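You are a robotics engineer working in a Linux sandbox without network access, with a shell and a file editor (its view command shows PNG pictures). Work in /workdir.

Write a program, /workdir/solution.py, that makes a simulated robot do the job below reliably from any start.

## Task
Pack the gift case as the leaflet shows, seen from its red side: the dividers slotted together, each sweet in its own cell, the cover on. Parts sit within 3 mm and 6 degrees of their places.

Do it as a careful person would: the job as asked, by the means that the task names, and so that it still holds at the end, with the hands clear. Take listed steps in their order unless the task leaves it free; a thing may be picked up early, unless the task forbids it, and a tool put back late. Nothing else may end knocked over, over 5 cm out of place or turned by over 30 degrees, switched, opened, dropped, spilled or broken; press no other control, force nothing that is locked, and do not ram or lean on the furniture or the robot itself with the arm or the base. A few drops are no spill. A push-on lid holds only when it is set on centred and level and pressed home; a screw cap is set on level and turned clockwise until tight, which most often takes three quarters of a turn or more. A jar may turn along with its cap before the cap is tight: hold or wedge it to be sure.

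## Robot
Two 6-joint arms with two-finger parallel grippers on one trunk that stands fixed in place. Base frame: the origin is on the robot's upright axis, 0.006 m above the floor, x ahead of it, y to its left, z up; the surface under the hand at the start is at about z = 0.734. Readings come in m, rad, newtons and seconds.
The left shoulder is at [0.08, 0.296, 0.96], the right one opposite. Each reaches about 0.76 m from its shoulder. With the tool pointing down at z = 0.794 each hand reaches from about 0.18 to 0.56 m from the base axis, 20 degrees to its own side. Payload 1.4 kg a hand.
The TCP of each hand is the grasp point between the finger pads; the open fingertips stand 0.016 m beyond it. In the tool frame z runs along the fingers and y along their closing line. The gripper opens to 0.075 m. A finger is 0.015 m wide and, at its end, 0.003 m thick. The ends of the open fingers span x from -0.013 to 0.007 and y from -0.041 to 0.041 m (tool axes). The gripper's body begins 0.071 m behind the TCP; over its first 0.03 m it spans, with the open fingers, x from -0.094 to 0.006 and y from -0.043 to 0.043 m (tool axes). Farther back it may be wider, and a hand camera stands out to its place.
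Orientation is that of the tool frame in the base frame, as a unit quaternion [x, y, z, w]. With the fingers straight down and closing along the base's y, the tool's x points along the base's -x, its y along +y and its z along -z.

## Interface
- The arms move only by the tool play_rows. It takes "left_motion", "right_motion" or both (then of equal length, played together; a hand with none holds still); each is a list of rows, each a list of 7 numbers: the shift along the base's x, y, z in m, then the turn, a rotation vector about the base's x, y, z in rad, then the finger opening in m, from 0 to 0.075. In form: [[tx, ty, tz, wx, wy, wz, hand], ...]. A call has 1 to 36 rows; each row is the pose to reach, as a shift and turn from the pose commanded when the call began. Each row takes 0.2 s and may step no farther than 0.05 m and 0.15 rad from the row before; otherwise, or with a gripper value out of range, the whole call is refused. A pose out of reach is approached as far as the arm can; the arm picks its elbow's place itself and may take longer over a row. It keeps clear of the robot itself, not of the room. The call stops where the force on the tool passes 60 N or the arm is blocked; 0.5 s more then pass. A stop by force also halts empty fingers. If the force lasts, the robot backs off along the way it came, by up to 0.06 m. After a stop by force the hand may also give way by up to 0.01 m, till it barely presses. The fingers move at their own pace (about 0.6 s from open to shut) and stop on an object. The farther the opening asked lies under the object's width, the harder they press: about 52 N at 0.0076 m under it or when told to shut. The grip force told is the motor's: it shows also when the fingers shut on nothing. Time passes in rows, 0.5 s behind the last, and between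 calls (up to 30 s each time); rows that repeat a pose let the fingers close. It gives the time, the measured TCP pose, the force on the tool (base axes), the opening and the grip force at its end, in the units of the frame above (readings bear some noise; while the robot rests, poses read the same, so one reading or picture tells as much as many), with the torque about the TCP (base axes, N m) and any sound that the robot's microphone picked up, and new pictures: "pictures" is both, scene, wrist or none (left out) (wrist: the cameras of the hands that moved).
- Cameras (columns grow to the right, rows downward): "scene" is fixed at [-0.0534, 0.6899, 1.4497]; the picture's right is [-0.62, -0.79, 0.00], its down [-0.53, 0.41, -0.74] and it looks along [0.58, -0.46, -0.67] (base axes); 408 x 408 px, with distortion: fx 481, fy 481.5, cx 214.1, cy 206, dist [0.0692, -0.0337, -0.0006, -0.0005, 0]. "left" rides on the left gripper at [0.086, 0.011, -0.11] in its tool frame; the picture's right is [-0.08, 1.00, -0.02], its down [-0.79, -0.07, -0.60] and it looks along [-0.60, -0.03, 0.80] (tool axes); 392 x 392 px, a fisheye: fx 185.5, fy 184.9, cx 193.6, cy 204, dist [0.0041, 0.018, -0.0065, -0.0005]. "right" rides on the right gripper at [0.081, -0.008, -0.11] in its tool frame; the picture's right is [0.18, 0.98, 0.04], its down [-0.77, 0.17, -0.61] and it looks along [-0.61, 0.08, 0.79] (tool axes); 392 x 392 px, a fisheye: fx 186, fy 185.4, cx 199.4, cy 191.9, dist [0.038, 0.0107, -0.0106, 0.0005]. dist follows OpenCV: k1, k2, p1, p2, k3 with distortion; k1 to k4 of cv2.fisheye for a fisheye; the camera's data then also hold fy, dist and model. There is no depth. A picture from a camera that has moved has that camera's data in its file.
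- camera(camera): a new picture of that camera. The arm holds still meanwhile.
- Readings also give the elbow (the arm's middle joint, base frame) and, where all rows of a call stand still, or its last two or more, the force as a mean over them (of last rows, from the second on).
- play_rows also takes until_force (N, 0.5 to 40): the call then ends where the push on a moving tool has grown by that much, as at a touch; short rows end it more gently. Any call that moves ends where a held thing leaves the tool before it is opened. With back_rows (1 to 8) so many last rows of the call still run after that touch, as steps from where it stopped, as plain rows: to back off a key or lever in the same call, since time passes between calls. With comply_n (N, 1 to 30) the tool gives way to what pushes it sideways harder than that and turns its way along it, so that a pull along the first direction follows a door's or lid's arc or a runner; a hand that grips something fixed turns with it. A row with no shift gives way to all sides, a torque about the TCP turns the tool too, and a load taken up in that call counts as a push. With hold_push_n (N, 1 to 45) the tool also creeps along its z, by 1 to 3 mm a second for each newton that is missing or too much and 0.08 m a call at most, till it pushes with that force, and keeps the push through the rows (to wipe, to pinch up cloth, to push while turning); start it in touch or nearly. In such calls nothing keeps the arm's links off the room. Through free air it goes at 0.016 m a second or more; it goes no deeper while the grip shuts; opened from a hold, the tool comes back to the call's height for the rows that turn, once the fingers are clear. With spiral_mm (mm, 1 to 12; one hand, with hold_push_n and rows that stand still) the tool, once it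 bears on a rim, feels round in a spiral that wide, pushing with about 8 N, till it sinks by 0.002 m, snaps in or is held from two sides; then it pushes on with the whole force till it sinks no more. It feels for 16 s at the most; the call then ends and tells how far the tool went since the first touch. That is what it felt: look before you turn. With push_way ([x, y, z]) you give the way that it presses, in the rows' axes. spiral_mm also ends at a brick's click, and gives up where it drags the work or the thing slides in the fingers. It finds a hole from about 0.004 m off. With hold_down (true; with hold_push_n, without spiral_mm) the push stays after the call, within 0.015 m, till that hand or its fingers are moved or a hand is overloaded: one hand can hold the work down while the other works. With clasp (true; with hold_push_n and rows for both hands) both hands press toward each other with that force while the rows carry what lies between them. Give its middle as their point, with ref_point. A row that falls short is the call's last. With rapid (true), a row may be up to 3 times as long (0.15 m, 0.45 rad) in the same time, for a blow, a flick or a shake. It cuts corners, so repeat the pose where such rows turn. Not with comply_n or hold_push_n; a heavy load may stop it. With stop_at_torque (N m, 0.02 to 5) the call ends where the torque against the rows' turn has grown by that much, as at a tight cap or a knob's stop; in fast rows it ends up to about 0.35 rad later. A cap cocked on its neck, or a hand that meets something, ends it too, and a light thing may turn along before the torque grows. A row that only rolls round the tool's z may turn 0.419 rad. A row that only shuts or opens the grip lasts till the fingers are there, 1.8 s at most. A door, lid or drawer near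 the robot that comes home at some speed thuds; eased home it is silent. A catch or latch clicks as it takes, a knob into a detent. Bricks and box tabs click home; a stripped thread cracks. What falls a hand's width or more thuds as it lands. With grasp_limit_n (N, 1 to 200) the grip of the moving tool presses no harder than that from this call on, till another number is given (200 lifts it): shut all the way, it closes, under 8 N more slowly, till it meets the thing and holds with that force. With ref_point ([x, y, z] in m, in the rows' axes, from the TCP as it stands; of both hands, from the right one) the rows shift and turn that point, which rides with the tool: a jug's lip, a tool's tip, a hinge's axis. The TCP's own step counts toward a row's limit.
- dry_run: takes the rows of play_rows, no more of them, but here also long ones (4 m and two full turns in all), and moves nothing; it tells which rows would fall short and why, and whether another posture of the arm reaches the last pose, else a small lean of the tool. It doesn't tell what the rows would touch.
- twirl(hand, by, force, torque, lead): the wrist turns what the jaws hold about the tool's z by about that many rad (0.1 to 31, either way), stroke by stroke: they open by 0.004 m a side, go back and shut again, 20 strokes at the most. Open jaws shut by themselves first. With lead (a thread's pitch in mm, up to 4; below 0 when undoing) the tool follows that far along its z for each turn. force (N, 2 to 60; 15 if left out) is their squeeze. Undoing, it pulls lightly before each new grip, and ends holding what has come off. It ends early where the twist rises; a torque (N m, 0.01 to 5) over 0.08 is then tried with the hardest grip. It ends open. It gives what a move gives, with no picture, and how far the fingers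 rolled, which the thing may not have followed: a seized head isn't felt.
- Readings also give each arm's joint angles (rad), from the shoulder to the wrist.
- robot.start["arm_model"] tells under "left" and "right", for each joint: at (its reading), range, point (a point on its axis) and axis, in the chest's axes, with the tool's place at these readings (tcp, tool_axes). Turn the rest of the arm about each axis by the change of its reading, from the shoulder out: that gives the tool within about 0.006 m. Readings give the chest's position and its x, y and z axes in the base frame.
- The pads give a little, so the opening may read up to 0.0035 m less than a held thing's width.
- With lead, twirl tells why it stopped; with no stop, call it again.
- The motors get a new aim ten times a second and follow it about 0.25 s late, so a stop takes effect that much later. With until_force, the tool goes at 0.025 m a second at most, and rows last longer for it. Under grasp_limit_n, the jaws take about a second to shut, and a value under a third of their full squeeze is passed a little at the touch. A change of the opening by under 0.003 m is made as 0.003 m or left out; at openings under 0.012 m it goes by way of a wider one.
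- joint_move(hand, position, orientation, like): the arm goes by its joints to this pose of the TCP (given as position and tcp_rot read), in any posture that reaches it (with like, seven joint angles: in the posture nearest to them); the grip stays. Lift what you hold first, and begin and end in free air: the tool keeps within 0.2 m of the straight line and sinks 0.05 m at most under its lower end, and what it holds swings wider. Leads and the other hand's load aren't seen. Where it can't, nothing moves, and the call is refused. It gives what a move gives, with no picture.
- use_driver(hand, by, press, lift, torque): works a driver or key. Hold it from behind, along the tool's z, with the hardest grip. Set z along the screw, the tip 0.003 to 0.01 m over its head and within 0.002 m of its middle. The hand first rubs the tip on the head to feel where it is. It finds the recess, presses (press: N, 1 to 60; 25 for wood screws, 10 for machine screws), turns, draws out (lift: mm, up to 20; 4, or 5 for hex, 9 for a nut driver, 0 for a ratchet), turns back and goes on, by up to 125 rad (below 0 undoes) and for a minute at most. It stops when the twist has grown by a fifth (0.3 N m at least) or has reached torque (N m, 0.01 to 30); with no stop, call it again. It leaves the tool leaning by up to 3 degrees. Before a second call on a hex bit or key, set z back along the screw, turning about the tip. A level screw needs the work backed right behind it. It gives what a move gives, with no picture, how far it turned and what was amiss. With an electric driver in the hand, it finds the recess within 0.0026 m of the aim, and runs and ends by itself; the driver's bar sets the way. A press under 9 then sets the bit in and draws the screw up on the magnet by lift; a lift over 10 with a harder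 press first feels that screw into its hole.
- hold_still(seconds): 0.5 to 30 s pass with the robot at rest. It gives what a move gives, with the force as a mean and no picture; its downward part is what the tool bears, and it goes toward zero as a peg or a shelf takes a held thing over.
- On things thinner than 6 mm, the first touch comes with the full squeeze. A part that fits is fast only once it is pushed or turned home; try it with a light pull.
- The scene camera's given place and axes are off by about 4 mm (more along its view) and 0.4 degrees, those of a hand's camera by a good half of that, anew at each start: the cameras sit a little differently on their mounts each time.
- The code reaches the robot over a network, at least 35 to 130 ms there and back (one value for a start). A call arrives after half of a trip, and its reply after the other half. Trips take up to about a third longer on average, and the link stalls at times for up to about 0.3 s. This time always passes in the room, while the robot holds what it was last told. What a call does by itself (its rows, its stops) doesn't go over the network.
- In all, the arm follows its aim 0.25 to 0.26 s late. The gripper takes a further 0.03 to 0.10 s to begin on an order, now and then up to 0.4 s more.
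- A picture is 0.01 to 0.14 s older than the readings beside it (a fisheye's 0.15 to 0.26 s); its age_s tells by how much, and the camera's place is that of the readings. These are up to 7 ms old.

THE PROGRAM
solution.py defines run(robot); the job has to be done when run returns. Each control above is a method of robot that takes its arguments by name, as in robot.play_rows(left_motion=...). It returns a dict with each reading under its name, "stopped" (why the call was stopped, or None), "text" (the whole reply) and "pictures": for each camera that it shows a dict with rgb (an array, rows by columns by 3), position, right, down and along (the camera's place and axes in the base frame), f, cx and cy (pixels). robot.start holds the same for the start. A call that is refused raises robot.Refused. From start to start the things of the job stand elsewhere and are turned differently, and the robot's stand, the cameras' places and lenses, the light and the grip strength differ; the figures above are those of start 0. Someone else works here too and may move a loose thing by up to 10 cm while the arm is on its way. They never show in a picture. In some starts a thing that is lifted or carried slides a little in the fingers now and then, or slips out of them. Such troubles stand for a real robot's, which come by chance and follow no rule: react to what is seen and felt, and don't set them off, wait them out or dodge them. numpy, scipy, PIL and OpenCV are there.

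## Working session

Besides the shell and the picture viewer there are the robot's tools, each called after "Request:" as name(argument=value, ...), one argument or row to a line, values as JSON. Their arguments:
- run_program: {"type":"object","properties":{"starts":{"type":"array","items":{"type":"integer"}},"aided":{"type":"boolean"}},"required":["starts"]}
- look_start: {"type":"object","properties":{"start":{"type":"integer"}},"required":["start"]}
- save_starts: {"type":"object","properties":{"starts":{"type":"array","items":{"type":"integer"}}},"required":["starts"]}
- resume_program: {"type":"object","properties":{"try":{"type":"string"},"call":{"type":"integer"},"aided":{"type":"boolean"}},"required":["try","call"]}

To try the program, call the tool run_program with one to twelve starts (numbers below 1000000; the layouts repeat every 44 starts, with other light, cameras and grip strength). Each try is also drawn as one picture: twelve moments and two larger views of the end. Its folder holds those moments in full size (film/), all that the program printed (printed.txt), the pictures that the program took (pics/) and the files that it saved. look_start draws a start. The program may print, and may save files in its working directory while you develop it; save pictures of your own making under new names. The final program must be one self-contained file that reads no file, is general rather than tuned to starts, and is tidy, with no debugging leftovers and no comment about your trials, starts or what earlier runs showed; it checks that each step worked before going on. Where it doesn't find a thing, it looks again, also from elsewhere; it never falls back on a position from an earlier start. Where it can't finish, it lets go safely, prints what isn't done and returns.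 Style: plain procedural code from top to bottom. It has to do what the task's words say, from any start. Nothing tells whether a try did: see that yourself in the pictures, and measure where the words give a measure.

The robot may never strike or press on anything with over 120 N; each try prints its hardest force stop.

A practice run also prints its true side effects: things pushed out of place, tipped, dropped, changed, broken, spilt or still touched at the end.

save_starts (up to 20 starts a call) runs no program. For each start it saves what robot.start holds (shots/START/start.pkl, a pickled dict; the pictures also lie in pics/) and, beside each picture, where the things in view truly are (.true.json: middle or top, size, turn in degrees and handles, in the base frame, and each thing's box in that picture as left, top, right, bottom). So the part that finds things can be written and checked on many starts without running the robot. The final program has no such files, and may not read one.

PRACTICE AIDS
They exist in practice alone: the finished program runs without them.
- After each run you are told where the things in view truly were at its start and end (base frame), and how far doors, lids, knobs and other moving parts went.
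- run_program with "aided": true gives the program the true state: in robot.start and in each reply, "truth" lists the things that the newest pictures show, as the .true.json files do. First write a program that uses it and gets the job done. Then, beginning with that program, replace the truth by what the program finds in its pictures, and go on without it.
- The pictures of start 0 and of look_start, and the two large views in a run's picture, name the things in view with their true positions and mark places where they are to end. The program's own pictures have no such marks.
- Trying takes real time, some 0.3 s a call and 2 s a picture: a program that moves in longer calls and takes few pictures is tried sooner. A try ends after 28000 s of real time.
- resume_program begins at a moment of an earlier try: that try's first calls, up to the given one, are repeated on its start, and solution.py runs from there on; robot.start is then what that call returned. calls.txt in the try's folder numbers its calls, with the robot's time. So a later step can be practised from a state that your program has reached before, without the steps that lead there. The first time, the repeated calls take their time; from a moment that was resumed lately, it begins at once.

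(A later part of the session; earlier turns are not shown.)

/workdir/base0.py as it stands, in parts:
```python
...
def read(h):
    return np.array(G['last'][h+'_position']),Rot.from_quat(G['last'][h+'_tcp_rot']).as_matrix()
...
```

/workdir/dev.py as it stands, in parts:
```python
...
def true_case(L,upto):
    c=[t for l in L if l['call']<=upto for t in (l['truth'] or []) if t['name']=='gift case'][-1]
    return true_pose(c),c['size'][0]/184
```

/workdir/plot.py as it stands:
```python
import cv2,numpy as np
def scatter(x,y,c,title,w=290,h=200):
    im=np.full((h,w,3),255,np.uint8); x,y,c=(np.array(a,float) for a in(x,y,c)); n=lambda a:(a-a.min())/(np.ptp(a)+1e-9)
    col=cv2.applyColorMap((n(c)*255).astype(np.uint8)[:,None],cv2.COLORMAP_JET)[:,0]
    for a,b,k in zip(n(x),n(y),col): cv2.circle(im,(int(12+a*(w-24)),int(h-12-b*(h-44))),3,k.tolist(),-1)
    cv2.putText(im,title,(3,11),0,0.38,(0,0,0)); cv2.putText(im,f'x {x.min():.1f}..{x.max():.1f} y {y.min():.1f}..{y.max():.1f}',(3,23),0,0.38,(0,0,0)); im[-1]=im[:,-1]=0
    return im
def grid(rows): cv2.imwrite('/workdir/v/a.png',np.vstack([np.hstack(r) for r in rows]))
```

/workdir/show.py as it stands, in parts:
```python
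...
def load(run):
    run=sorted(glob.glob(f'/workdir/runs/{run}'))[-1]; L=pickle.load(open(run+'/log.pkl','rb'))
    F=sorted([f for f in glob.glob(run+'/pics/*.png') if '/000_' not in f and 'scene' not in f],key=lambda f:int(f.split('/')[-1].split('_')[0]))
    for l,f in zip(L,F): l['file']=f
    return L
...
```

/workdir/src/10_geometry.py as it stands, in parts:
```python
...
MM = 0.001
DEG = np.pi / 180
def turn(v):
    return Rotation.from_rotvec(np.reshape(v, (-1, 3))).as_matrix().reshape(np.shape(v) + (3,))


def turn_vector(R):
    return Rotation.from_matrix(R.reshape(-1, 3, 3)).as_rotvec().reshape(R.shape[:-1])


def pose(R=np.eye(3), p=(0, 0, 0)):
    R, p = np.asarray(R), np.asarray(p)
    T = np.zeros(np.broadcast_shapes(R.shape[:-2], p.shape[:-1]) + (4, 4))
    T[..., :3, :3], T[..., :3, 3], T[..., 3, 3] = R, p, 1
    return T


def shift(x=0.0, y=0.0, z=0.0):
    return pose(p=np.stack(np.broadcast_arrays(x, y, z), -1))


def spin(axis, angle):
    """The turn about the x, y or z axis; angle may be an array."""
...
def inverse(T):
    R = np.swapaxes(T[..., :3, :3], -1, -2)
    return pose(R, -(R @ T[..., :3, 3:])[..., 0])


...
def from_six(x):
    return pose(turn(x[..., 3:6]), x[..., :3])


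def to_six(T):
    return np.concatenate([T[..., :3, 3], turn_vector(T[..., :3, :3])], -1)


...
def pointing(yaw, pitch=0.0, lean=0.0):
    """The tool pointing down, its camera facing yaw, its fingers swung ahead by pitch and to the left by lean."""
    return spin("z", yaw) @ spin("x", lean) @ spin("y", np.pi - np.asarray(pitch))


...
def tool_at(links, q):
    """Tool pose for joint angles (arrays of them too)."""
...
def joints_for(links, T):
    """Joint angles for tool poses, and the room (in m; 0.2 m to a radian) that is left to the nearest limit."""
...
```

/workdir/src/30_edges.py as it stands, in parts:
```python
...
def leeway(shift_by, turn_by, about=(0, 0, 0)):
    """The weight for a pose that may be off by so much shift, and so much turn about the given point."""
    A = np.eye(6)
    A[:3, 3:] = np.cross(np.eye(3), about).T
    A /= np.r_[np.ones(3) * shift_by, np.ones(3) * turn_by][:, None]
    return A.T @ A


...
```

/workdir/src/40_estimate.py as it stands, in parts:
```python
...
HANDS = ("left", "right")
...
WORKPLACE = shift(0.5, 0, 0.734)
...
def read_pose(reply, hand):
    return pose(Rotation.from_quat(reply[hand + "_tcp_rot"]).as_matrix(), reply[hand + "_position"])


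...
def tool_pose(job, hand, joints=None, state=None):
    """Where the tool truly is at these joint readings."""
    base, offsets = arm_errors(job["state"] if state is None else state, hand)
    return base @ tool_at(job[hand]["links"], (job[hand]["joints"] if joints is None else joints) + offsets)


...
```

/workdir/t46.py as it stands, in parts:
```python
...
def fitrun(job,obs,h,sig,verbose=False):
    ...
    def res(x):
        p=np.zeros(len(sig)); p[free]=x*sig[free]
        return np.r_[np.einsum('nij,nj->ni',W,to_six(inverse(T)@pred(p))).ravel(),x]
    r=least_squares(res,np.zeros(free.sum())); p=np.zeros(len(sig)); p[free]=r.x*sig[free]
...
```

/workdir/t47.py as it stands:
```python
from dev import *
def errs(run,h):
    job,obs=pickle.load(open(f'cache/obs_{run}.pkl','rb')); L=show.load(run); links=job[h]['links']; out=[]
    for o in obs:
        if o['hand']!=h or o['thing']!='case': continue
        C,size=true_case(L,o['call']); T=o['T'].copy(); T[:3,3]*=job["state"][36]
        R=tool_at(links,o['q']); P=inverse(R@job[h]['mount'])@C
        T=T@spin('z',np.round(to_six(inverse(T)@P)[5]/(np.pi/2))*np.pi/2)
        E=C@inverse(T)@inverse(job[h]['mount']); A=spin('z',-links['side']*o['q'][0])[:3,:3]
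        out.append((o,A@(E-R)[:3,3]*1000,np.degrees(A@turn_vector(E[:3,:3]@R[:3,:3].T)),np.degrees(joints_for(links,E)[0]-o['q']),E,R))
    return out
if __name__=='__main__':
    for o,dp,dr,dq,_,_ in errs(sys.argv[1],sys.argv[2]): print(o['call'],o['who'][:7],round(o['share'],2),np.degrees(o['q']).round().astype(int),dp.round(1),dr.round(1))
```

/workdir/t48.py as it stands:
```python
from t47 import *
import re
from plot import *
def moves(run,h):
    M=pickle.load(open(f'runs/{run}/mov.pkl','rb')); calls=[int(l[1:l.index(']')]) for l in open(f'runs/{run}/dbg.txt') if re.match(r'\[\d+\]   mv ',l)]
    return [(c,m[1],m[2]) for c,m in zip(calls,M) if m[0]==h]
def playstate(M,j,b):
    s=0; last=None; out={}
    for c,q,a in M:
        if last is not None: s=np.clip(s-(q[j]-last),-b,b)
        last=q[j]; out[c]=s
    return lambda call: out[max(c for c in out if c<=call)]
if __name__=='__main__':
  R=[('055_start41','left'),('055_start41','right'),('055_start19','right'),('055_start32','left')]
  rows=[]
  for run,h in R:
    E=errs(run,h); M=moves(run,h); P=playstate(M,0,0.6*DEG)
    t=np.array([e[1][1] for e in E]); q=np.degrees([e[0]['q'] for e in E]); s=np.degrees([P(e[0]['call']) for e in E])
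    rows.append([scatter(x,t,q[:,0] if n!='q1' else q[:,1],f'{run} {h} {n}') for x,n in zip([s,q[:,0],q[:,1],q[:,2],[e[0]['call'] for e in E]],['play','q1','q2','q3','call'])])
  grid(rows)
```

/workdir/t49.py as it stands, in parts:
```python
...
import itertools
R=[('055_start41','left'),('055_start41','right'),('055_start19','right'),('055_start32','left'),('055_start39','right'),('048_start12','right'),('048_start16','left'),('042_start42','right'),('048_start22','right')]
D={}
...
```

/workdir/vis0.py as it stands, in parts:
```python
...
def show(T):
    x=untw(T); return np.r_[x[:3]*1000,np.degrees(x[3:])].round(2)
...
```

```bash
cd /workdir && cat > t50.py <<'E'
from t48 import *
from scipy.optimize import least_squares
def jac(links,q):
    A=tool_at(links,q); B=tool_at(links,q[:,None]+1e-6*np.eye(6))
    return np.concatenate([(B[...,:3,3]-A[:,None,:3,3]),turn_vector((B[...,:3,:3]@np.swapaxes(A[:,None,:3,:3],-1,-2)).reshape(-1,3,3)).reshape(-1,6,3)],-1).swapaxes(1,2)/1e-6
def data(run,h):
    job,obs=pickle.load(open(f'cache/obs_{run}.pkl','rb'))
    O=[o for o in obs if o['hand']==h and o['thing']=='case']; M=moves(run,h)
    q=np.array([o['q'] for o in O]); T=np.array([o['T'] for o in O]); C=true_case(show.load(run),300)[0]
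    P=inverse(tool_pose(job,h,q)@job[h]['mount'])@C
    for i in range(len(O)): T[i]=T[i]@spin('z',np.round(to_six(inverse(T[i])@P[i])[5]/(np.pi/2))*np.pi/2)
    W=np.array([np.linalg.cholesky(np.linalg.inv(np.linalg.inv(o['info']+leeway(0.01,0.1))+np.linalg.inv(leeway(0.8*MM,0.15*DEG)))).T for o in O])
    play=np.zeros_like(q); play[:,0]=[playstate(M,0,0.125*DEG)(o['call']) for o in O[:0]] or list(map(playstate(M,0,0.125*DEG),[o['call'] for o in O]))
    s=int(run.split('start')[1]); r=pickle.load(open(f'/workdir/shots/{s}/start.pkl','rb')); q0=joints_for(job[h]['links'],read_pose(r,h))[0]
    return dict(q=q,T=T,C=C,W=W,play=play,links=job[h]['links'],mount=job[h]['mount'],size=job['state'][36],J=jac(job[h]['links'],q),q0=q0)
def solve(d,extra,x0,sig,off=(0.5,0.7,0.7,5,3,3)):
    S=np.r_[np.array([7,7,5])*MM,np.array([0.4,0.5,0.3])*DEG,np.array(off)*DEG,0.003,sig]; X0=np.r_[np.zeros(13),x0]
    def err(p):
        E=WORKPLACE@from_six(p[:6])@inverse(WORKPLACE)@tool_at(d['links'],d['q']+d['play']+p[6:12]+extra(d,p[6:12],p[13:]))@d['mount']
        P=inverse(E)@d['C']; P[:,:3,3]/=d['size']+p[12]; return to_six(inverse(d['T'])@P)
    r=least_squares(lambda x:np.r_[np.einsum('nij,nj->ni',d['W'],err(X0+x*S)).ravel(),x],np.zeros(len(S)),max_nfev=60); p=X0+r.x*S
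    return 2*r.cost,p,np.sqrt((err(p)**2).mean(0))
def dls(J,c,lam): return (J.swapaxes(1,2)@np.linalg.solve(J@J.swapaxes(1,2)+np.reshape(lam,(-1,1,1))**2*np.eye(J.shape[1]),(c*np.ones((len(J),1)))[...,None]))[...,0]
def pad(x): return np.c_[x,np.zeros((len(x),6-x.shape[1]))]
def cap(x,m): return x*np.minimum(1,abs(m)/(np.linalg.norm(x,axis=1,keepdims=True)+1e-12))
def iq(d): return 0.3/(d['q'][:,2:3]-0.24)-0.5
V=dict(none=(lambda d,o,p:0,[],[]),
 cap3=(lambda d,o,p:pad(cap(dls(d['J'][:,:3,:3],p[:3],1e-3),p[3])),[0.001,0,0,0.03],[.03,.03,.03,.05]),
 cap36=(lambda d,o,p:cap(dls(d['J'][:,:3],p[:3],1e-3),p[3]),[0.001,0,0,0.03],[.03,.03,.03,.05]),
 cap6=(lambda d,o,p:cap(dls(d['J'],np.r_[p[:3],0,0,0],1e-3),p[3]),[0.001,0,0,0.03],[.03,.03,.03,.05]),
 dls3=(lambda d,o,p:pad(dls(d['J'][:,:3,:3],p[:3],p[3])),[0,0,0,0.08],[.03,.03,.03,.1]),
 dls6=(lambda d,o,p:dls(d['J'],np.r_[p[:3],0,0,0],p[3]),[0,0,0,0.08],[.03,.03,.03,.1]),
 lin=(lambda d,o,p:np.c_[d['q']-d['q'].mean(0),iq(d),iq(d)*(d['q'][:,:1]-0.5)]@p.reshape(8,6),np.zeros(48),np.ones(48)*0.03))
if __name__=='__main__':
  for run,h in [('055_start41','left'),('055_start19','right'),('055_start39','right'),('055_start32','left')]:
    d=data(run,h); print(run,h,len(d['q']),np.degrees(d['q0']).round())
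    for n,v in V.items():
        c,p,e=solve(d,*v); print(' ',n,round(c),(p[:3]*1000).round(),np.degrees(p[6:12]).round(1),(p[13:17]*1000).round(),'rms',(e[:3]*1000).round(1),np.degrees(e[3:]).round(2))
    print((p[13:].reshape(8,6).T*1000).round().astype(int))
E
python3 t50.py | sed 's/  */ /g; s/\[ /[/g'
```

```text
055_start41 left 32 [13. 10. 95. 77. 90. 13.]
 none 1518 [-12. -1. 11.] [0. 0.4 2. -5.7 1.1 0. ] [] rms [3.1 3.3 1.6] [0.24 0.42 0.41]
 cap3 1181 [-1. -1. 4.] [-1. 0.4 1.2 -5.8 1.2 0.2] [-23. -7. 4. 99.] rms [2.5 2.7 1.4] [0.3 0.45 0.45]
 cap36 1504 [-10. -0. 14.] [-0.1 0.4 2.2 -6.2 1.2 0.1] [-4. -1. -1. 30.] rms [3.1 3.3 1.5] [0.26 0.41 0.41]
 cap6 569 [11. 7. 6.] [-0.3 1.9 -1.2 -3.5 1. 0.1] [-27. -10. 7. 274.] rms [1.3 1.4 0.7] [0.25 0.42 0.4 ]
 dls3 1502 [-9. 1. 15.] [-0.4 0.4 2. -6. 1.1 0.2] [-5. -4. -4. 134.] rms [3.1 3.3 1.5] [0.25 0.42 0.41]
 dls6 1498 [-6. 0. 0.] [-0.1 1.8 1.6 -6.4 1.2 -0. ] [-8. -1. 22. 61.] rms [3. 3.4 1.5] [0.25 0.42 0.41]
 lin 275 [-9. 2. 6.] [0.4 -0.2 1.3 -4.1 1.2 0.6] [34. 6. -15. -3.] rms [1.2 0.8 0.6] [0.23 0.28 0.18]
[[34 -11 -4 6 -3 2 -55 86]
 [6 6 -6 -10 0 -4 41 -38]
 [-15 11 15 16 -3 8 -45 7]
 [-3 -17 -15 -16 17 -8 3 43]
 [47 4 3 1 -19 4 -14 -48]
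 [38 0 6 4 -8 3 -7 -33]]
055_start19 right 41 [31. 16. 89. 74. 90. 32.]
 none 1077 [11. -1. -1.] [0.1 2.9 -4.7 7.6 -0.2 -3.4] [] rms [2.5 2.3 0.9] [0.33 0.28 0.2 ]
 cap3 926 [15. 7. -14.] [0.7 2.2 -4.4 7.9 0.1 -3.8] [-2. -12. 10. 63.] rms [2.4 1.9 0.8] [0.33 0.25 0.22]
 cap36 1067 [10. -1. -6.] [0.2 2.9 -4.7 7.8 -0.3 -3.5] [1. -0. 5. 30.] rms [2.5 2.3 0.8] [0.34 0.28 0.2 ]
 cap6 380 [-1. 4. 0.] [0.3 0.9 0.5 3.9 -0.3 -3.5] [23. -5. 4. 222.] rms [0.9 0.8 0.6] [0.33 0.29 0.2 ]
 dls3 1026 [13. 2. -10.] [0.3 3.1 -4.4 7.6 -0.2 -3.6] [-1. -4. 13. 2.] rms [2.4 2.3 0.9] [0.32 0.25 0.2 ]
 dls6 816 [-10. 12. 1.] [0.6 0.8 -0.1 4.4 -0.3 -3.2] [33. -13. 0. 27.] rms [1.5 2.4 0.6] [0.34 0.32 0.2 ]
 lin 333 [9. 2. -5.] [-0.1 0.8 -1.8 6. 0.1 -3.9] [-3. 4. 20. -32.] rms [1. 0.8 0.5] [0.31 0.23 0.18]
[[-3 -18 -31 -10 -5 3 10 -9]
 [4 -7 -3 15 2 1 -37 -14]
 [20 -4 -4 -36 -7 -1 88 -18]
 [-32 30 12 15 2 -1 -31 -6]
 [15 -14 -27 -3 -12 3 -19 -4]
 [-7 -12 -12 -2 -2 3 16 2]]
055_start39 right 54 [-32. 6. 89. 85. 91. -32.]
 none 1238 [5. -10. 9.] [-0.2 6.3 -8.1 9.3 0.5 -2.1] [] rms [1.4 1.1 1.6] [0.24 0.47 0.3 ]
 cap3 1765 [11. -6. -1.] [0. 0.1 -2. 6.7 1.1 -2. ] [-5. -2. -24. 34.] rms [3.3 1.3 1.4] [0.28 0.45 0.3 ]
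 cap36 1117 [8. -10. 6.] [-0.4 3.8 -6.7 9. 0.6 -2. ] [-5. 2. -17. 26.] rms [1.6 1.2 1.2] [0.26 0.44 0.3 ]
 cap6 1224 [4. -10. 0.] [-0.2 4.5 -7.5 9.8 0.6 -2.1] [3. 1. -10. 13.] rms [1.5 1.1 1.6] [0.23 0.48 0.3 ]
 dls3 1058 [7. -13. 12.] [-1.2 3.9 -8.2 8.5 0.4 -2. ] [5. 31. -57. -515.] rms [1.3 1.1 0.9] [0.25 0.43 0.32]
 dls6 899 [-3. -5. -3.] [-0. 4.2 -3.3 6. 0.6 -2.1] [23. 1. 15. 64.] rms [1. 1. 0.8] [0.23 0.52 0.29]
 lin 335 [12. -4. -6.] [-0.2 0.9 -0.9 6.8 1. -2.3] [0. 8. -4. -14.] rms [0.5 0.7 0.6] [0.2 0.28 0.2 ]
[[0 -9 -11 -5 2 2 -5 14]
 [8 -23 2 -5 3 -1 -31 -35]
 [-4 18 -40 2 -11 3 73 9]
 [-14 28 22 -1 10 -4 -31 26]
 [7 -16 -19 -8 0 2 -21 -50]
 [-31 4 -17 0 5 -1 3 36]]
055_start32 left 62 [12. 8. 103. 68. 90. 12.]
 none 1389 [18. 8. 11.] [-0.5 2.4 -1.6 4.6 -2.1 2.6] [] rms [2.3 1.7 1.1] [0.29 0.46 0.26]
 cap3 1210 [16. 7. 4.] [-0.3 1.8 -0.9 5. -2.2 2.4] [7. 1. 6. 16.] rms [2.1 1.5 1.1] [0.28 0.46 0.28]
 cap36 1316 [19. 9. 13.] [-0.6 1.9 -1.3 4.2 -2. 2.8] [-3. -2. -7. 12.] rms [2.3 1.7 1. ] [0.28 0.46 0.27]
 cap6 697 [-1. -4. 5.] [-0.2 1.3 0.5 3.5 -1.7 2.5] [25. 10. 5. 249.] rms [0.8 0.9 0.9] [0.29 0.47 0.25]
 dls3 1322 [18. 8. 12.] [-0.6 1.3 -1.3 4.1 -2.1 2.7] [6. -8. -23. 497.] rms [2.3 1.6 0.9] [0.28 0.46 0.27]
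 dls6 1183 [-7. -9. 2.] [-0. 1.5 0.7 3.3 -1.9 2.7] [33. 16. 11. 1.] rms [1.5 2.1 0.8] [0.29 0.47 0.26]
 lin 462 [16. 5. -2.] [-0.4 0.4 -0.6 5. -1.7 2.3] [-20. 4. 5. -12.] rms [0.8 0.7 0.6] [0.26 0.33 0.19]
[[-20 -7 14 -3 -18 7 71 -115]
 [4 5 -28 -13 7 -2 -15 -14]
 [5 -28 38 29 -14 5 41 -12]
 [-12 27 -25 -38 -7 0 4 -24]
 [20 -21 -12 -7 -32 10 -4 -15]
 [-3 -9 -6 -8 -12 6 16 -15]]
```

```bash
cd /workdir && cat > t51.py <<'E'
from t50 import *
def solve(d,f,x0,sig,off=(0.5,0.7,0.7,5,3,3),start=None):
    S=np.r_[np.array([7,7,5])*MM,np.array([0.4,0.5,0.3])*DEG,np.array(off)*DEG,0.003,sig]; X0=np.r_[np.zeros(13),x0]
    def err(p):
        E=WORKPLACE@from_six(p[:6])@inverse(WORKPLACE)@f(d,d['q']+d['play'],p[6:12],p[13:])@d['mount']
        P=inverse(E)@d['C']; P[:,:3,3]/=d['size']+p[12]; return to_six(inverse(d['T'])@P)
    r=least_squares(lambda x:np.r_[np.einsum('nij,nj->ni',d['W'],err(X0+x*S)).ravel(),x],np.zeros(len(S)) if start is None else (start-X0)/S,max_nfev=40); p=X0+r.x*S
    return 2*r.cost,p,err(p)
def sc(x,m,o=2): return np.minimum(1,abs(m)/(np.linalg.norm(x,o,axis=1,keepdims=True)+1e-12))
def step(J,c,lam=1e-3): return dls(J,np.c_[c*np.ones((len(J),1)),np.zeros((len(J),3))],lam)
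def fwd(o_): 
    def f(d,q,o,p): x=step(d['J'],p[:3]); return tool_at(d['links'],q+o+x*sc(x,p[3],o_))
    return f
def shf(o_):
    def f(d,q,o,p): x=step(d['J'],p[:3]); return shift(*(p[:3]*sc(x,p[3],o_)).T)@tool_at(d['links'],q+o)
    return f
def own(d,q,o,p):
    c=p[:3]*0.2-(1+p[4])*(d['J'][:,:3]@o); x=step(d['J'],c); return shift(*(c*sc(x,p[3])).T)@tool_at(d['links'],q+o)
def ramp(d,q,o,p): return shift(*(p[:3]*np.minimum(1,np.sin(np.minimum(q[:,2:3]-0.24,1.5))*p[3]/0.15)).T)@tool_at(d['links'],q+o)
B=[.03,.03,.03,.1]
V=dict(fwd2=(fwd(2),B),fwdinf=(fwd(np.inf),B),shf2=(shf(2),B),shfinf=(shf(np.inf),B),ramp=(ramp,B),own=(own,B+[0.3]))
if __name__=='__main__':
  for run,h in [('055_start41','left'),('055_start19','right'),('055_start39','right'),('055_start32','left')]:
    d=data(run,h); print(run,h,len(d['q']))
    _,p0,_=solve(d,lambda d,q,o,p:tool_at(d['links'],q+o),[],[],(.1,.1,.1,5,5,5)); c0=-jac(d['links'],d['q0'][None])[0,:3]@p0[6:12]
    for n,(f,sig) in V.items():
        x0=np.r_[0,0,0,0.2,np.zeros(len(sig)-4)]
        c,p,e=solve(d,f,x0,sig,(3,3,3,5,3,3) if n=='own' else (0.5,0.7,0.7,5,3,3),np.r_[np.zeros(6),p0[6:13],c0,x0[3:]]); e=np.sqrt((e**2).mean(0))
        print(' ',n,round(c),(p[:3]*1000).round(),np.degrees(p[6:12]).round(1),(p[13:]*1000).round(),(-jac(d['links'],d['q0'][None])[0,:3]@p[6:12]*1000).round(),'rms',(e[:3]*1000).round(1),np.degrees(e[3:]).round(2))
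E
python3 t51.py | sed 's/  */ /g; s/\[ /[/g'
```

```text
055_start41 left 32
 fwd2 545 [12. 7. 6.] [-0.3 1.9 -1.3 -3.4 1. 0.1] [-28. -10. 7. 288.] [-21. 1. 7.] rms [1.4 1.4 0.7] [0.25 0.42 0.4 ]
 fwdinf 538 [12. 7. 6.] [-0.3 1.9 -1.3 -3.3 1. 0.1] [-28. -11. 7. 225.] [-21. 1. 7.] rms [1.3 1.3 0.7] [0.25 0.42 0.4 ]
 shf2 560 [10. 10. 6.] [-0.1 2.2 -1.9 -3.2 0.8 0. ] [-28. -10. 7. 290.] [-22. 2. 6.] rms [1.3 1.5 0.7] [0.24 0.42 0.4 ]
 shfinf 552 [10. 11. 6.] [-0.1 2.2 -1.9 -3.2 0.8 0. ] [-28. -10. 7. 232.] [-22. 2. 6.] rms [1.3 1.5 0.7] [0.24 0.42 0.4 ]
 ramp 534 [2. 15. -1.] [-0.2 0.9 -0.3 -4.2 0.9 0.2] [-20. -17. 8. 261.] [-19. 1. 7.] rms [1.4 1. 0.8] [0.24 0.42 0.4 ]
 own 548 [4. 9. 4.] [0.2 -2.1 6.4 -7.8 0.7 0.1] [-32. -77. 6. 65. -132.] [-5. -0. 21.] rms [1.2 1.3 1.1] [0.24 0.42 0.4 ]
055_start19 right 41
 fwd2 364 [-1. 4. 1.] [0.3 0.7 0.9 3.6 -0.3 -3.5] [24. -5. 4. 240.] [18. 11. 5.] rms [0.9 0.8 0.6] [0.33 0.29 0.2 ]
 fwdinf 363 [-1. 3. 1.] [0.3 0.7 0.9 3.7 -0.3 -3.5] [24. -5. 4. 189.] [18. 11. 5.] rms [0.9 0.8 0.6] [0.33 0.29 0.2 ]
 shf2 365 [-3. 3. 1.] [0.2 0.8 0.7 3.8 -0.4 -3.5] [24. -4. 4. 237.] [18. 11. 5.] rms [0.9 0.8 0.6] [0.33 0.28 0.2 ]
 shfinf 364 [-3. 3. 1.] [0.2 0.8 0.6 3.9 -0.4 -3.5] [24. -4. 4. 186.] [18. 11. 5.] rms [0.9 0.8 0.6] [0.33 0.29 0.2 ]
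 ramp 429 [-2. 5. 2.] [0.2 0.7 1.2 3.8 -0.1 -3.7] [25. -4. 5. 195.] [19. 13. 6.] rms [1.3 1. 0.6] [0.33 0.27 0.2 ]
 own 389 [-2. 3. 2.] [0.3 1.1 0.5 3.9 -0.4 -3.5] [114. -24. 17. 230. -962.] [17. 10. 5.] rms [0.9 0.8 0.7] [0.33 0.28 0.2 ]
055_start39 right 54
 fwd2 721 [3. -8. 4.] [-0.2 2.1 0.5 4.9 0.7 -2.2] [25. 10. 9. 228.] [18. -7. 7.] rms [0.7 0.7 0.7] [0.23 0.48 0.3 ]
 fwdinf 962 [-2. -6. -2.] [-0.1 4.6 -4.6 7.4 0.6 -2.1] [16. -1. 12. 254.] [9. -2. -3.] rms [1.4 0.8 1.1] [0.23 0.48 0.3 ]
 shf2 702 [1. -8. 4.] [-0.2 1.9 1. 4.7 0.7 -2.2] [28. 10. 9. 242.] [19. -7. 8.] rms [0.7 0.7 0.7] [0.23 0.48 0.3 ]
 shfinf 702 [1. -8. 4.] [-0.2 1.9 1. 4.6 0.7 -2.2] [28. 10. 9. 198.] [19. -7. 8.] rms [0.7 0.7 0.7] [0.23 0.48 0.3 ]
 ramp 743 [-0. -9. 1.] [-0.1 2.3 -0.3 5.6 0.7 -2.2] [26. 9. 11. 153.] [18. -7. 5.] rms [1. 0.8 0.7] [0.23 0.48 0.3 ]
 own 720 [2. -8. 7.] [-0.2 3. -0.7 5.3 0.7 -2.1] [126. 48. 59. 207. -1090.] [16. -5. 6.] rms [0.7 0.7 0.6] [0.24 0.48 0.3 ]
055_start32 left 62
 fwd2 677 [-2. -4. 5.] [-0.2 1.2 0.6 3.4 -1.7 2.5] [27. 11. 6. 269.] [18. 2. 5.] rms [0.8 0.9 0.9] [0.29 0.47 0.25]
 fwdinf 668 [-2. -4. 5.] [-0.2 1.2 0.6 3.4 -1.7 2.5] [26. 11. 6. 208.] [18. 2. 5.] rms [0.8 0.9 0.9] [0.29 0.47 0.25]
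 shf2 690 [-6. -2. 4.] [-0.2 1.7 -0.3 3.8 -1.8 2.5] [27. 11. 6. 270.] [16. 3. 4.] rms [0.8 0.9 1. ] [0.29 0.46 0.25]
 shfinf 681 [-5. -2. 4.] [-0.2 1.6 -0.3 3.9 -1.8 2.5] [26. 11. 6. 207.] [16. 3. 3.] rms [0.8 0.9 1. ] [0.29 0.46 0.25]
 ramp 848 [5. -2. 8.] [-0.4 1.7 0. 3.9 -1.6 2.4] [16. 8. 5. 227.] [17. 1. 5.] rms [1.4 1.2 0.9] [0.29 0.46 0.24]
 own 715 [-4. -3. 7.] [-0.3 2.1 -0.4 3.8 -1.8 2.5] [124. 55. 25. 254. -948.] [15. 3. 5.] rms [0.8 0.9 1. ] [0.29 0.46 0.25]
```

```bash
cd /workdir && cat > t52.py <<'E'
from t51 import *
def six6(d,q,o,p): x=dls(d['J'],np.r_[p[:3],p[4:7]],1e-3); return tool_at(d['links'],q+o+x*sc(x,p[3],np.inf))
def six6s(d,q,o,p):
    x=dls(d['J'],np.r_[p[:3],p[4:7]],1e-3); s=sc(x,p[3],np.inf); A=tool_at(d['links'],q+o); return pose(turn(s*p[4:7])@A[:,:3,:3],A[:,:3,3]+s*p[:3])
def gain(d,q,o,p): return six6s(d,q,o+(q-q.mean(0))*p[7:13],p)
def sag(d,q,o,p):
    a=np.c_[q[:,1],q[:,1]+q[:,2]-0.24,q[:,1:4].sum(1)]; t=np.cumsum((np.sin(a)*[.26*2,.25*1.3,.1*.8])[:,::-1],1)[:,::-1]; t=t-t.mean(0)
    return six6s(d,q,o+np.c_[0*q[:,0],t*p[7:10],0*q[:,:2]],p)
V=dict(six6=(six6,B+[.05]*3),six6s=(six6s,B+[.05]*3),gain=(gain,B+[.05]*3+[.02]*6),sag=(sag,B+[.05]*3+[.05,.1,.3]))
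if __name__=='__main__':
  for run,h in [('055_start41','left'),('055_start19','right'),('055_start39','right'),('055_start32','left'),('048_start3','right'),('055_start31','right')]:
    d=data(run,h); print(run,h,len(d['q']))
    _,p0,_=solve(d,lambda d,q,o,p:tool_at(d['links'],q+o),[],[],(.1,.1,.1,5,5,5)); c0=-jac(d['links'],d['q0'][None])[0,:3]@p0[6:12]
    for n,(f,sig) in V.items():
        x0=np.r_[0,0,0,0.2,np.zeros(len(sig)-4)]
        c,p,e=solve(d,f,x0,sig,(0.5,0.7,0.7,5,3,3),np.r_[np.zeros(6),p0[6:13],c0,x0[3:]]); e=np.sqrt((e**2).mean(0))
        print(' ',n,round(c),(p[:3]*1000).round(),np.degrees(p[6:12]).round(1),(p[13:17]*1000).round(),np.degrees(p[17:20]).round(1),(p[20:]*1000).round(),'rms',(e[:3]*1000).round(1),np.degrees(e[3:]).round(2))
E
python3 t52.py | sed 's/  */ /g; s/\[ /[/g'
```

```text
055_start41 left 32
 six6 391 [9. 5. -0.] [-0.7 1. -0.7 -2.8 1. 0.4] [-26. -14. 8. 216.] [-0.2 -0.9 -1.2] [] rms [1.4 1. 0.7] [0.26 0.4 0.28]
 six6s 369 [8. 7. -2.] [-0.7 1. -1. -2.6 0.9 0.4] [-27. -15. 9. 234.] [-0.3 -1. -1.2] [] rms [1.3 0.9 0.7] [0.26 0.4 0.27]
 gain 300 [7. 5. -4.] [-0.8 0.7 -1.3 -1.9 1. 0.4] [-26. -14. 7. 227.] [-0.2 -1. -1.5] [-7. -6. -15. -18. -12. -1.] rms [1.3 0.8 0.7] [0.24 0.32 0.24]
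 sag 344 [7. 7. -4.] [-0.8 1. -1.4 -2.1 1. 0.4] [-26. -15. 9. 238.] [-0.5 -1.1 -1.3] [3. -38. 235.] rms [1.3 0.9 0.8] [0.25 0.33 0.26]
055_start19 right 41
 six6 332 [-1. 1. 1.] [0.4 0.7 0.8 3.8 -0.4 -3.5] [23. -4. 4. 150.] [0.3 -0.6 -0.4] [] rms [0.9 0.8 0.6] [0.33 0.25 0.18]
 six6s 329 [-2. 1. -0.] [0.4 0.7 0.6 4. -0.4 -3.5] [23. -4. 4. 148.] [0.4 -0.6 -0.4] [] rms [0.9 0.8 0.6] [0.33 0.25 0.19]
 gain 288 [-0. 2. -1.] [0.4 0.4 0.8 4.3 -0.4 -3.5] [22. -5. 2. 141.] [0.3 -0.5 -0.4] [4. -0. -9. -11. -7. 1.] rms [0.6 0.7 0.6] [0.31 0.25 0.18]
 sag 307 [-2. 1. -0.] [0.4 0.7 0.5 4.1 -0.4 -3.5] [22. -5. 3. 147.] [0.4 -0.5 -0.4] [9. 12. 121.] rms [0.6 0.8 0.6] [0.32 0.27 0.18]
055_start39 right 54
 six6 431 [2. -5. 2.] [-0.4 1.5 1.3 4.9 0.7 -2.2] [27. 11. 12. 148.] [-0.2 -1.9 0.6] [] rms [0.7 0.7 0.6] [0.23 0.31 0.25]
 six6s 429 [1. -5. 1.] [-0.4 1.3 1.4 4.9 0.7 -2.2] [28. 11. 12. 154.] [-0.1 -1.9 0.7] [] rms [0.7 0.8 0.7] [0.23 0.31 0.25]
 gain 398 [5. -3. 1.] [-0.4 0.8 1.9 5.3 0.7 -2.2] [26. 10. 9. 146.] [-0.3 -1.6 0.7] [11. 4. -7. -5. -4. -1.] rms [0.6 0.8 0.7] [0.23 0.3 0.22]
 sag 424 [1. -5. 0.] [-0.4 1.3 1.4 5. 0.7 -2.2] [29. 12. 12. 153.] [-0.1 -2. 0.8] [1. -25. 60.] rms [0.6 0.8 0.7] [0.22 0.31 0.25]
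055_start32 left 62
 six6 629 [-1. -3. 6.] [-0. 1.3 0.5 3.4 -1.8 2.1] [26. 11. 5. 203.] [-0.1 0.2 0.7] [] rms [0.7 0.9 0.9] [0.29 0.48 0.2 ]
 six6s 640 [-4. -1. 5.] [0. 1.7 -0.3 3.8 -1.8 2.1] [26. 11. 6. 204.] [-0.2 0.2 0.7] [] rms [0.7 1. 1. ] [0.28 0.47 0.2 ]
 gain 504 [-1. -5. 3.] [0. -0.2 1.7 3.8 -1.8 2.2] [28. 11. 0. 216.] [-0.1 0.3 0.7] [6. -5. -22. -18. -5. -0.] rms [0.7 0.8 0.7] [0.28 0.39 0.21]
 sag 555 [-2. -3. 2.] [-0. 0.7 0.7 3.7 -1.8 2.1] [26. 11. 5. 221.] [-0.1 0.5 0.7] [13. 104. 113.] rms [0.7 0.9 1. ] [0.27 0.41 0.2 ]
048_start3 right 43
 six6 460 [-11. -2. -1.] [-0.5 0.2 0.5 -2.4 -3.1 -0.8] [5. -7. 4. 200.] [0.3 0.1 -0.3] [] rms [1. 1. 0.7] [0.33 0.31 0.22]
 six6s 436 [-2. -4. -3.] [-0.7 0.1 -0. -1.8 -3.2 -0.7] [-5. -5. 4. 144.] [0.3 -0.2 -0.2] [] rms [1. 0.9 0.6] [0.33 0.31 0.22]
 gain 373 [1. -2. -4.] [-0.7 -0.5 0.5 -1.3 -3.3 -0.7] [-5. -6. 2. 180.] [0.2 -0.4 -0.2] [1. -4. -12. -13. -10. -1.] rms [0.7 0.8 0.6] [0.32 0.3 0.2 ]
 sag 406 [-1. -4. -5.] [-0.6 -0.1 -0.1 -1.5 -3.2 -0.6] [-6. -5. 3. 154.] [0.2 -0.1 -0.2] [19. -9. 164.] rms [0.8 0.9 0.6] [0.32 0.29 0.22]
055_start31 right 40
 six6 245 [2. -1. 2.] [-0.2 0.2 0.4 -0.5 -1.7 -1.5] [0. -3. 0. 200.] [-0.3 -0.7 0.8] [] rms [0.5 0.7 0.5] [0.22 0.3 0.24]
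 six6s 245 [0. -0. 0.] [-0.1 0.3 0.2 -0.5 -1.7 -1.5] [1. -4. 2. 200.] [-0.3 -0.7 0.8] [] rms [0.5 0.7 0.5] [0.22 0.3 0.24]
 gain 235 [0. -0. -0.] [-0.1 -0.4 0.8 -0.4 -1.8 -1.5] [3. -4. -1. 200.] [-0.3 -0.7 0.8] [-0. -2. -7. -5. -2. 0.] rms [0.4 0.6 0.4] [0.22 0.3 0.24]
 sag 234 [0. -0. -0.] [-0.1 -0.2 0.6 -0.4 -1.8 -1.5] [2. -4. -1. 200.] [-0.5 -0.6 0.8] [15. 32. 39.] rms [0.4 0.6 0.5] [0.22 0.3 0.24]
```

```bash
cd /workdir && cat > t53.py <<'E'
from t52 import *
from multiprocessing import Pool
import t51
def one(a):
    run,h=a
    job,obs=pickle.load(open(f'cache/obs_{run}.pkl','rb'))
    if sum(o['hand']==h and o['thing']=='case' for o in obs)<20: return
    d=data(run,h)
    _,p0,_=solve(d,lambda d,q,o,p:tool_at(d['links'],q+o),[],[],(.1,.1,.1,5,5,5)); c0=np.r_[0.37*p0[9],0,0]
    c,p,e=solve(d,six6,np.r_[0,0,0,0.18,0,0,0],[.03,.015,.015,.04,.02,.02,.02],(0.3,0.6,0.5,4,3,3),np.r_[np.zeros(6),p0[6:13],c0,0.18,0,0,0])
    return run,h,len(d['q']),c,p,np.sqrt((e**2).mean(0))
s=open('t51.py').read(); s=s[s.index('def solve'):s.index('def sc')].replace('[7,7,5]','[1.5,1.5,2]').replace('[0.4,0.5,0.3]','[0.2,0.2,0.3]'); exec(s)
runs=[f[10:-4] for f in sorted(glob.glob('cache/obs_*'))]
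with Pool(2) as P: R=[r for r in P.map(one,[(r,h) for r in runs for h in HANDS],1) if r]
pickle.dump(R,open('cache/par.pkl','wb'))
for run,h,n,c,p,e in sorted(R,key=lambda r:(r[1],r[4][9])): print(run[9:],h[0],round(c/n,1),np.degrees(p[6:12]).round(1),(p[13:17]*1000).round().astype(int),np.degrees(p[17:20]).round(1),round(np.linalg.norm(e[:3])*1000,1))
E
OMP_NUM_THREADS=1 OPENBLAS_NUM_THREADS=1 python3 t53.py | sed 's/  */ /g; s/\[ /[/g'
```

```text
41 l 13.2 [-1.1 0.9 -0.6 -3. 1.1 0.4] [-24 -13 7 195] [-0.2 -0.8 -1.2] 1.9
37 l 8.2 [-1.1 1. 0.1 -2.8 -2.4 -0.1] [-14 -3 12 178] [-0.4 -1.3 -0.5] 1.5
16 l 9.3 [0.4 0.5 -0.7 -2.8 -1.3 -4.3] [-7 9 7 159] [0.2 -0.8 0.9] 1.3
16 l 5.8 [0.5 1. -0.7 -2.6 -1. -4. ] [-6 8 8 132] [0. -0.7 0.7] 1.2
12 l 5.6 [0.2 0.6 0.4 -1.9 1.5 0.9] [-6 -2 8 180] [-0.2 -0.2 0.2] 1.1
17 l 5.8 [0. 0.7 0.3 -1.7 0.1 0.8] [-3 3 8 180] [-0.5 -0.2 -0.2] 1.3
19 l 2.9 [0. 0.6 0.6 -1.2 0.8 -1.8] [-2 -1 7 180] [-0. -0.4 0.1] 0.9
22 l 6.7 [-0. 0.8 -0.1 -0.7 2.4 -0.7] [-5 -9 7 180] [-0.4 -1. -0.4] 1.1
6 l 5.7 [0.1 1. 0.2 -0. 2.3 -1.1] [-1 -6 7 180] [-0.3 -0.2 -0.2] 1.2
3 l 9.2 [-0.2 0.6 0. 0.2 -1.7 3.2] [4 5 4 180] [-0.3 -0.9 0.1] 1.2
38 l 7.5 [-0.1 0.8 0. 0.7 1. 2.4] [3 -3 6 180] [-0.1 -0.5 -0.3] 1.4
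35 l 7.9 [0.1 0.8 -0.4 0.8 -1. -2. ] [4 5 4 180] [-0.1 -0.4 0.7] 1.3
18 l 8.2 [-0.3 0.5 0.3 1. -2.5 2. ] [7 5 3 180] [0. -0.7 0.1] 1.6
15 l 4.6 [-0.3 1. 0.2 1. 1.6 0.9] [2 -6 8 180] [-0.1 -0.2 -0.6] 1.0
13 l 6.2 [-0.1 0.7 -0.3 1.1 -0.6 3. ] [4 4 2 180] [-0.5 -0.7 0.3] 0.9
29 l 6.0 [0. 0.6 0. 1.2 -1.2 -1.8] [7 3 4 180] [-0.2 -0.4 0.1] 1.2
28 l 5.2 [0.1 1. 0.2 1.2 0.3 -0.5] [8 1 9 180] [-0.6 -0.7 0.1] 1.0
0 l 9.4 [0.3 0.5 0.7 1.3 -1.2 -0.9] [12 7 6 186] [-0. -0.5 0.4] 1.6
2 l 10.3 [-0.1 0.9 0.1 2.4 0.1 -0.8] [10 -1 6 156] [0.1 -0.7 0. ] 1.4
31 l 8.6 [-0.3 1.4 -0.2 2.5 -1. -1.1] [12 1 5 183] [-0.2 -0.7 -0.3] 1.1
33 l 5.9 [-0.1 0.3 -0. 2.5 -0.5 1.7] [11 3 2 150] [-0. -0.3 0.4] 1.1
32 l 10.3 [0.1 1. 0.5 3.6 -1.8 2.1] [25 11 6 193] [-0.1 0. 0.7] 1.5
22 r 6.5 [-0.4 0.6 -0.1 -3.1 -1. -1.9] [-11 1 5 147] [0. -0.5 0.5] 1.3
42 r 8.1 [0.1 0.4 -0.2 -2.6 -2.7 -3.3] [-8 -8 5 150] [-0.2 -0.6 -0.4] 1.3
3 r 10.1 [-0.6 0.1 0.6 -2.2 -3.1 -0.7] [-6 -7 3 171] [0.2 -0.2 -0.1] 1.4
17 r 8.3 [0.1 0.5 0.2 -1.8 -1.2 -0.2] [-5 -8 4 166] [-0.3 -0.3 -0.3] 1.3
38 r 6.0 [0. 0.4 0.7 -1.2 -0.5 1.9] [0 -4 7 180] [-0.3 -1. -0. ] 1.0
18 r 8.7 [0.2 0.3 0.3 -0.6 1.4 2.1] [-3 -1 2 180] [0.4 -0.3 0.3] 1.4
31 r 6.2 [-0.1 0.4 0.3 -0.5 -1.7 -1.5] [2 -4 2 180] [-0.4 -0.7 0.8] 1.0
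40 r 7.3 [0.2 0.9 0. -0.5 1. -4.6] [-1 4 7 180] [-0.2 -0.6 0.5] 1.4
23 r 10.9 [-0. 0.4 0.1 -0.2 -0.4 -1.8] [-1 -2 1 180] [-0.2 -0.3 0.3] 1.2
2 r 7.3 [-0.2 -0. 0.4 -0.2 -1.1 4.9] [3 -8 1 180] [0.2 -0.8 1.1] 1.4
16 r 5.9 [-0.1 0.4 0.3 -0.2 -0.5 2.4] [1 -4 3 180] [0.2 -0.3 -0. ] 1.0
37 r 5.4 [0.4 0.5 -0.1 0.2 1.9 -0.9] [-1 2 2 180] [-0.1 -0.2 -0.4] 1.1
26 r 7.2 [-0.1 0.4 -0.1 0.5 -2.1 0.9] [-5 -8 19 180] [-0.5 -0.4 0.7] 1.4
34 r 7.2 [-0.2 0.2 0.5 0.9 -0. -1.3] [6 1 2 180] [-0.2 -0.5 0. ] 1.3
15 r 5.3 [0.1 0.1 -0.1 1.5 -1.7 2. ] [8 -10 -1 180] [-0.4 -0.6 -0.5] 1.1
6 r 5.9 [0.2 -0.1 0.5 1.8 0.7 1.5] [9 1 1 180] [-0.2 -0.4 0.4] 1.3
6 r 5.3 [0.1 -0. 0. 2.5 0.6 1.6] [10 1 -2 180] [-0.2 -0.8 0.5] 1.1
32 r 7.6 [-0.5 0.2 0.7 2.8 0.3 -1.6] [12 7 3 199] [-0.1 -0.5 0.7] 1.3
28 r 7.1 [-0.3 -0.2 0.4 3.3 -3.2 -1.3] [16 -7 -3 180] [0.3 -0.9 -0.5] 1.6
12 r 6.6 [-0.2 0.3 0.7 3.6 1.2 -3.3] [18 6 3 175] [-0.1 -0.6 0.4] 1.2
41 r 5.8 [0. 0.3 0.7 3.7 -1.9 -4.5] [21 -3 0 135] [-0.2 -0.8 -1. ] 1.3
19 r 8.5 [0.5 0.7 0.6 4. -0.3 -3.5] [22 -4 4 148] [0.2 -0.6 -0.4] 1.4
19 r 6.6 [0.3 0.5 0.6 4.2 -0.3 -3.6] [22 -2 4 160] [-0.1 -0.9 -0.5] 1.2
39 r 8.3 [-0.7 1.5 1. 5.2 0.8 -2.2] [27 11 13 141] [-0.2 -2. 0.7] 1.2
```

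```bash
cd /workdir && python3 - <<'E'
from t52 import *
R=pickle.load(open('cache/par.pkl','rb'))
P=np.array([r[4] for r in R]); side=np.array([1 if r[1]=='right' else -1 for r in R])
m=lambda X:X*np.c_[side*0+1,side,side*0+1]
C=np.c_[m(P[:,13:16])*1000,m(P[:,:3])*1000,np.degrees(m(P[:,17:20])*side[:,None]),np.degrees(m(P[:,3:6])*side[:,None])]; A=np.c_[np.ones(len(P)),np.degrees(P[:,6:12])]
w=np.linalg.lstsq(A,C,rcond=None)[0]; print(np.c_[w.T,(A@w-C).std(0),C.mean(0),C.std(0)].round(1)); print(A.mean(0),A.std(0))
d=data('055_start39','right')
for x,y,z in((0.3,-0.25,0.98),(0.35,-0.3,0.9)):
    q=joints_for(d['links'],shift(x,y,z)@pointing(0))[0]; print(np.degrees(q).round(),(-jac(d['links'],q[None])[0,:3]*1000*DEG).round(1))
E
sed -n '1,/def arm_links/p' src/10_geometry.py | grep -A6 -E "^def (pose|turn|from_six|to_six|pointing|turn_vector)\("; grep -n "arm_errors\|WORKPLACE\|\"low\"" src/*.py
```

```text
[[ -1.1   6.1   2.8   5.7   4.1  -1.3  -0.    1.8   3.9  10.4]
 [ -1.1 -10.6  -0.   -0.3   0.2   3.4  -0.7   1.   -1.5   5.6]
 [  0.5  -0.    7.5   2.   -0.6  -0.1  -0.    2.6   4.9   3.8]
 [  0.2  -2.4  -0.2  -0.2  -0.    0.1   0.    0.7   0.1   1.1]
 [ -0.1   1.6   0.2  -0.1  -0.   -0.1   0.1   0.6  -0.1   0.8]
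 [ -0.7   0.1   0.9   0.7   0.1  -0.    0.1   0.8  -0.1   1. ]
 [ -0.1  -0.1   0.2   0.   -0.    0.    0.    0.2   0.    0.3]
 [ -0.4   0.4  -0.2  -0.   -0.    0.    0.    0.3  -0.6   0.3]
 [  0.2  -1.   -0.2   0.   -0.    0.2   0.    0.3   0.    0.5]
 [ -0.2   0.   -0.2  -0.1   0.    0.   -0.    0.1  -0.3   0.1]
 [ -0.   -0.1  -0.2  -0.1   0.   -0.   -0.    0.1  -0.1   0.1]
 [  0.1  -0.   -0.1   0.    0.    0.   -0.    0.2  -0.    0.2]]
[ 1.    -0.067  0.569  0.187  0.513 -0.413 -0.452] [0.    0.338 0.366 0.386 2.148 1.417 2.262]
[ 10.   4. 101.  76.  90.  10.] [[ 0.9 -0.3  4.2  4.1 -0.5 -0. ]
 [-4.2 -0.1  0.7  0.7  2.9 -0.8]
 [-0.   3.9  3.6 -0.8  0.1 -0. ]]
[  0.  16. 105.  59.  90.   0.] [[ 0.   1.   5.5  4.2 -0.  -0. ]
 [-5.1 -0.  -0.  -0.   2.9 -0.8]
 [-0.   4.7  3.4 -0.8 -0.  -0. ]]
def turn(v):
    return Rotation.from_rotvec(np.reshape(v, (-1, 3))).as_matrix().reshape(np.shape(v) + (3,))


def turn_vector(R):
    return Rotation.from_matrix(R.reshape(-1, 3, 3)).as_rotvec().reshape(R.shape[:-1])


def pose(R=np.eye(3), p=(0, 0, 0)):
    R, p = np.asarray(R), np.asarray(p)
    T = np.zeros(np.broadcast_shapes(R.shape[:-2], p.shape[:-1]) + (4, 4))
    T[..., :3, :3], T[..., :3, 3], T[..., 3, 3] = R, p, 1
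    return T


--
def from_six(x):
    return pose(turn(x[..., 3:6]), x[..., :3])


def to_six(T):
    return np.concatenate([T[..., :3, 3], turn_vector(T[..., :3, :3])], -1)


def unit(v):
    return v / (np.linalg.norm(v, axis=-1, keepdims=True) + 1e-12)

--
def pointing(yaw, pitch=0.0, lean=0.0):
    """The tool pointing down, its camera facing yaw, its fingers swung ahead by pitch and to the left by lean."""
    return spin("z", yaw) @ spin("x", lean) @ spin("y", np.pi - np.asarray(pitch))


# ---------------------------------------------------------------- cameras

src/10_geometry.py:135:        "low": limits[:, 0],
src/10_geometry.py:168:    room = 0.2 * np.minimum(q - links["low"], links["high"] - q).min(-1)
src/40_estimate.py:9:WORKPLACE = shift(0.5, 0, 0.734)
src/40_estimate.py:17:    job["state"][[SLOT["size"], SLOT["table"]]] = 1, WORKPLACE[2, 3]
src/40_estimate.py:79:def arm_errors(state, hand):
src/40_estimate.py:81:    return WORKPLACE @ from_six(own) @ inverse(WORKPLACE), own[..., 6:12] + own[..., 12:]
src/40_estimate.py:86:    base, offsets = arm_errors(job["state"] if state is None else state, hand)
src/40_estimate.py:93:    base, offsets = arm_errors(job["state"], hand)
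src/40_estimate.py:96:    return q, np.minimum(room, 0.2 * np.minimum(q - links["low"], links["high"] - q).min(-1))
src/50_motion.py:32:    low = np.maximum(links["low"], [-9, -9, links["crank"] + 0.1, -9, -9, -9])
```

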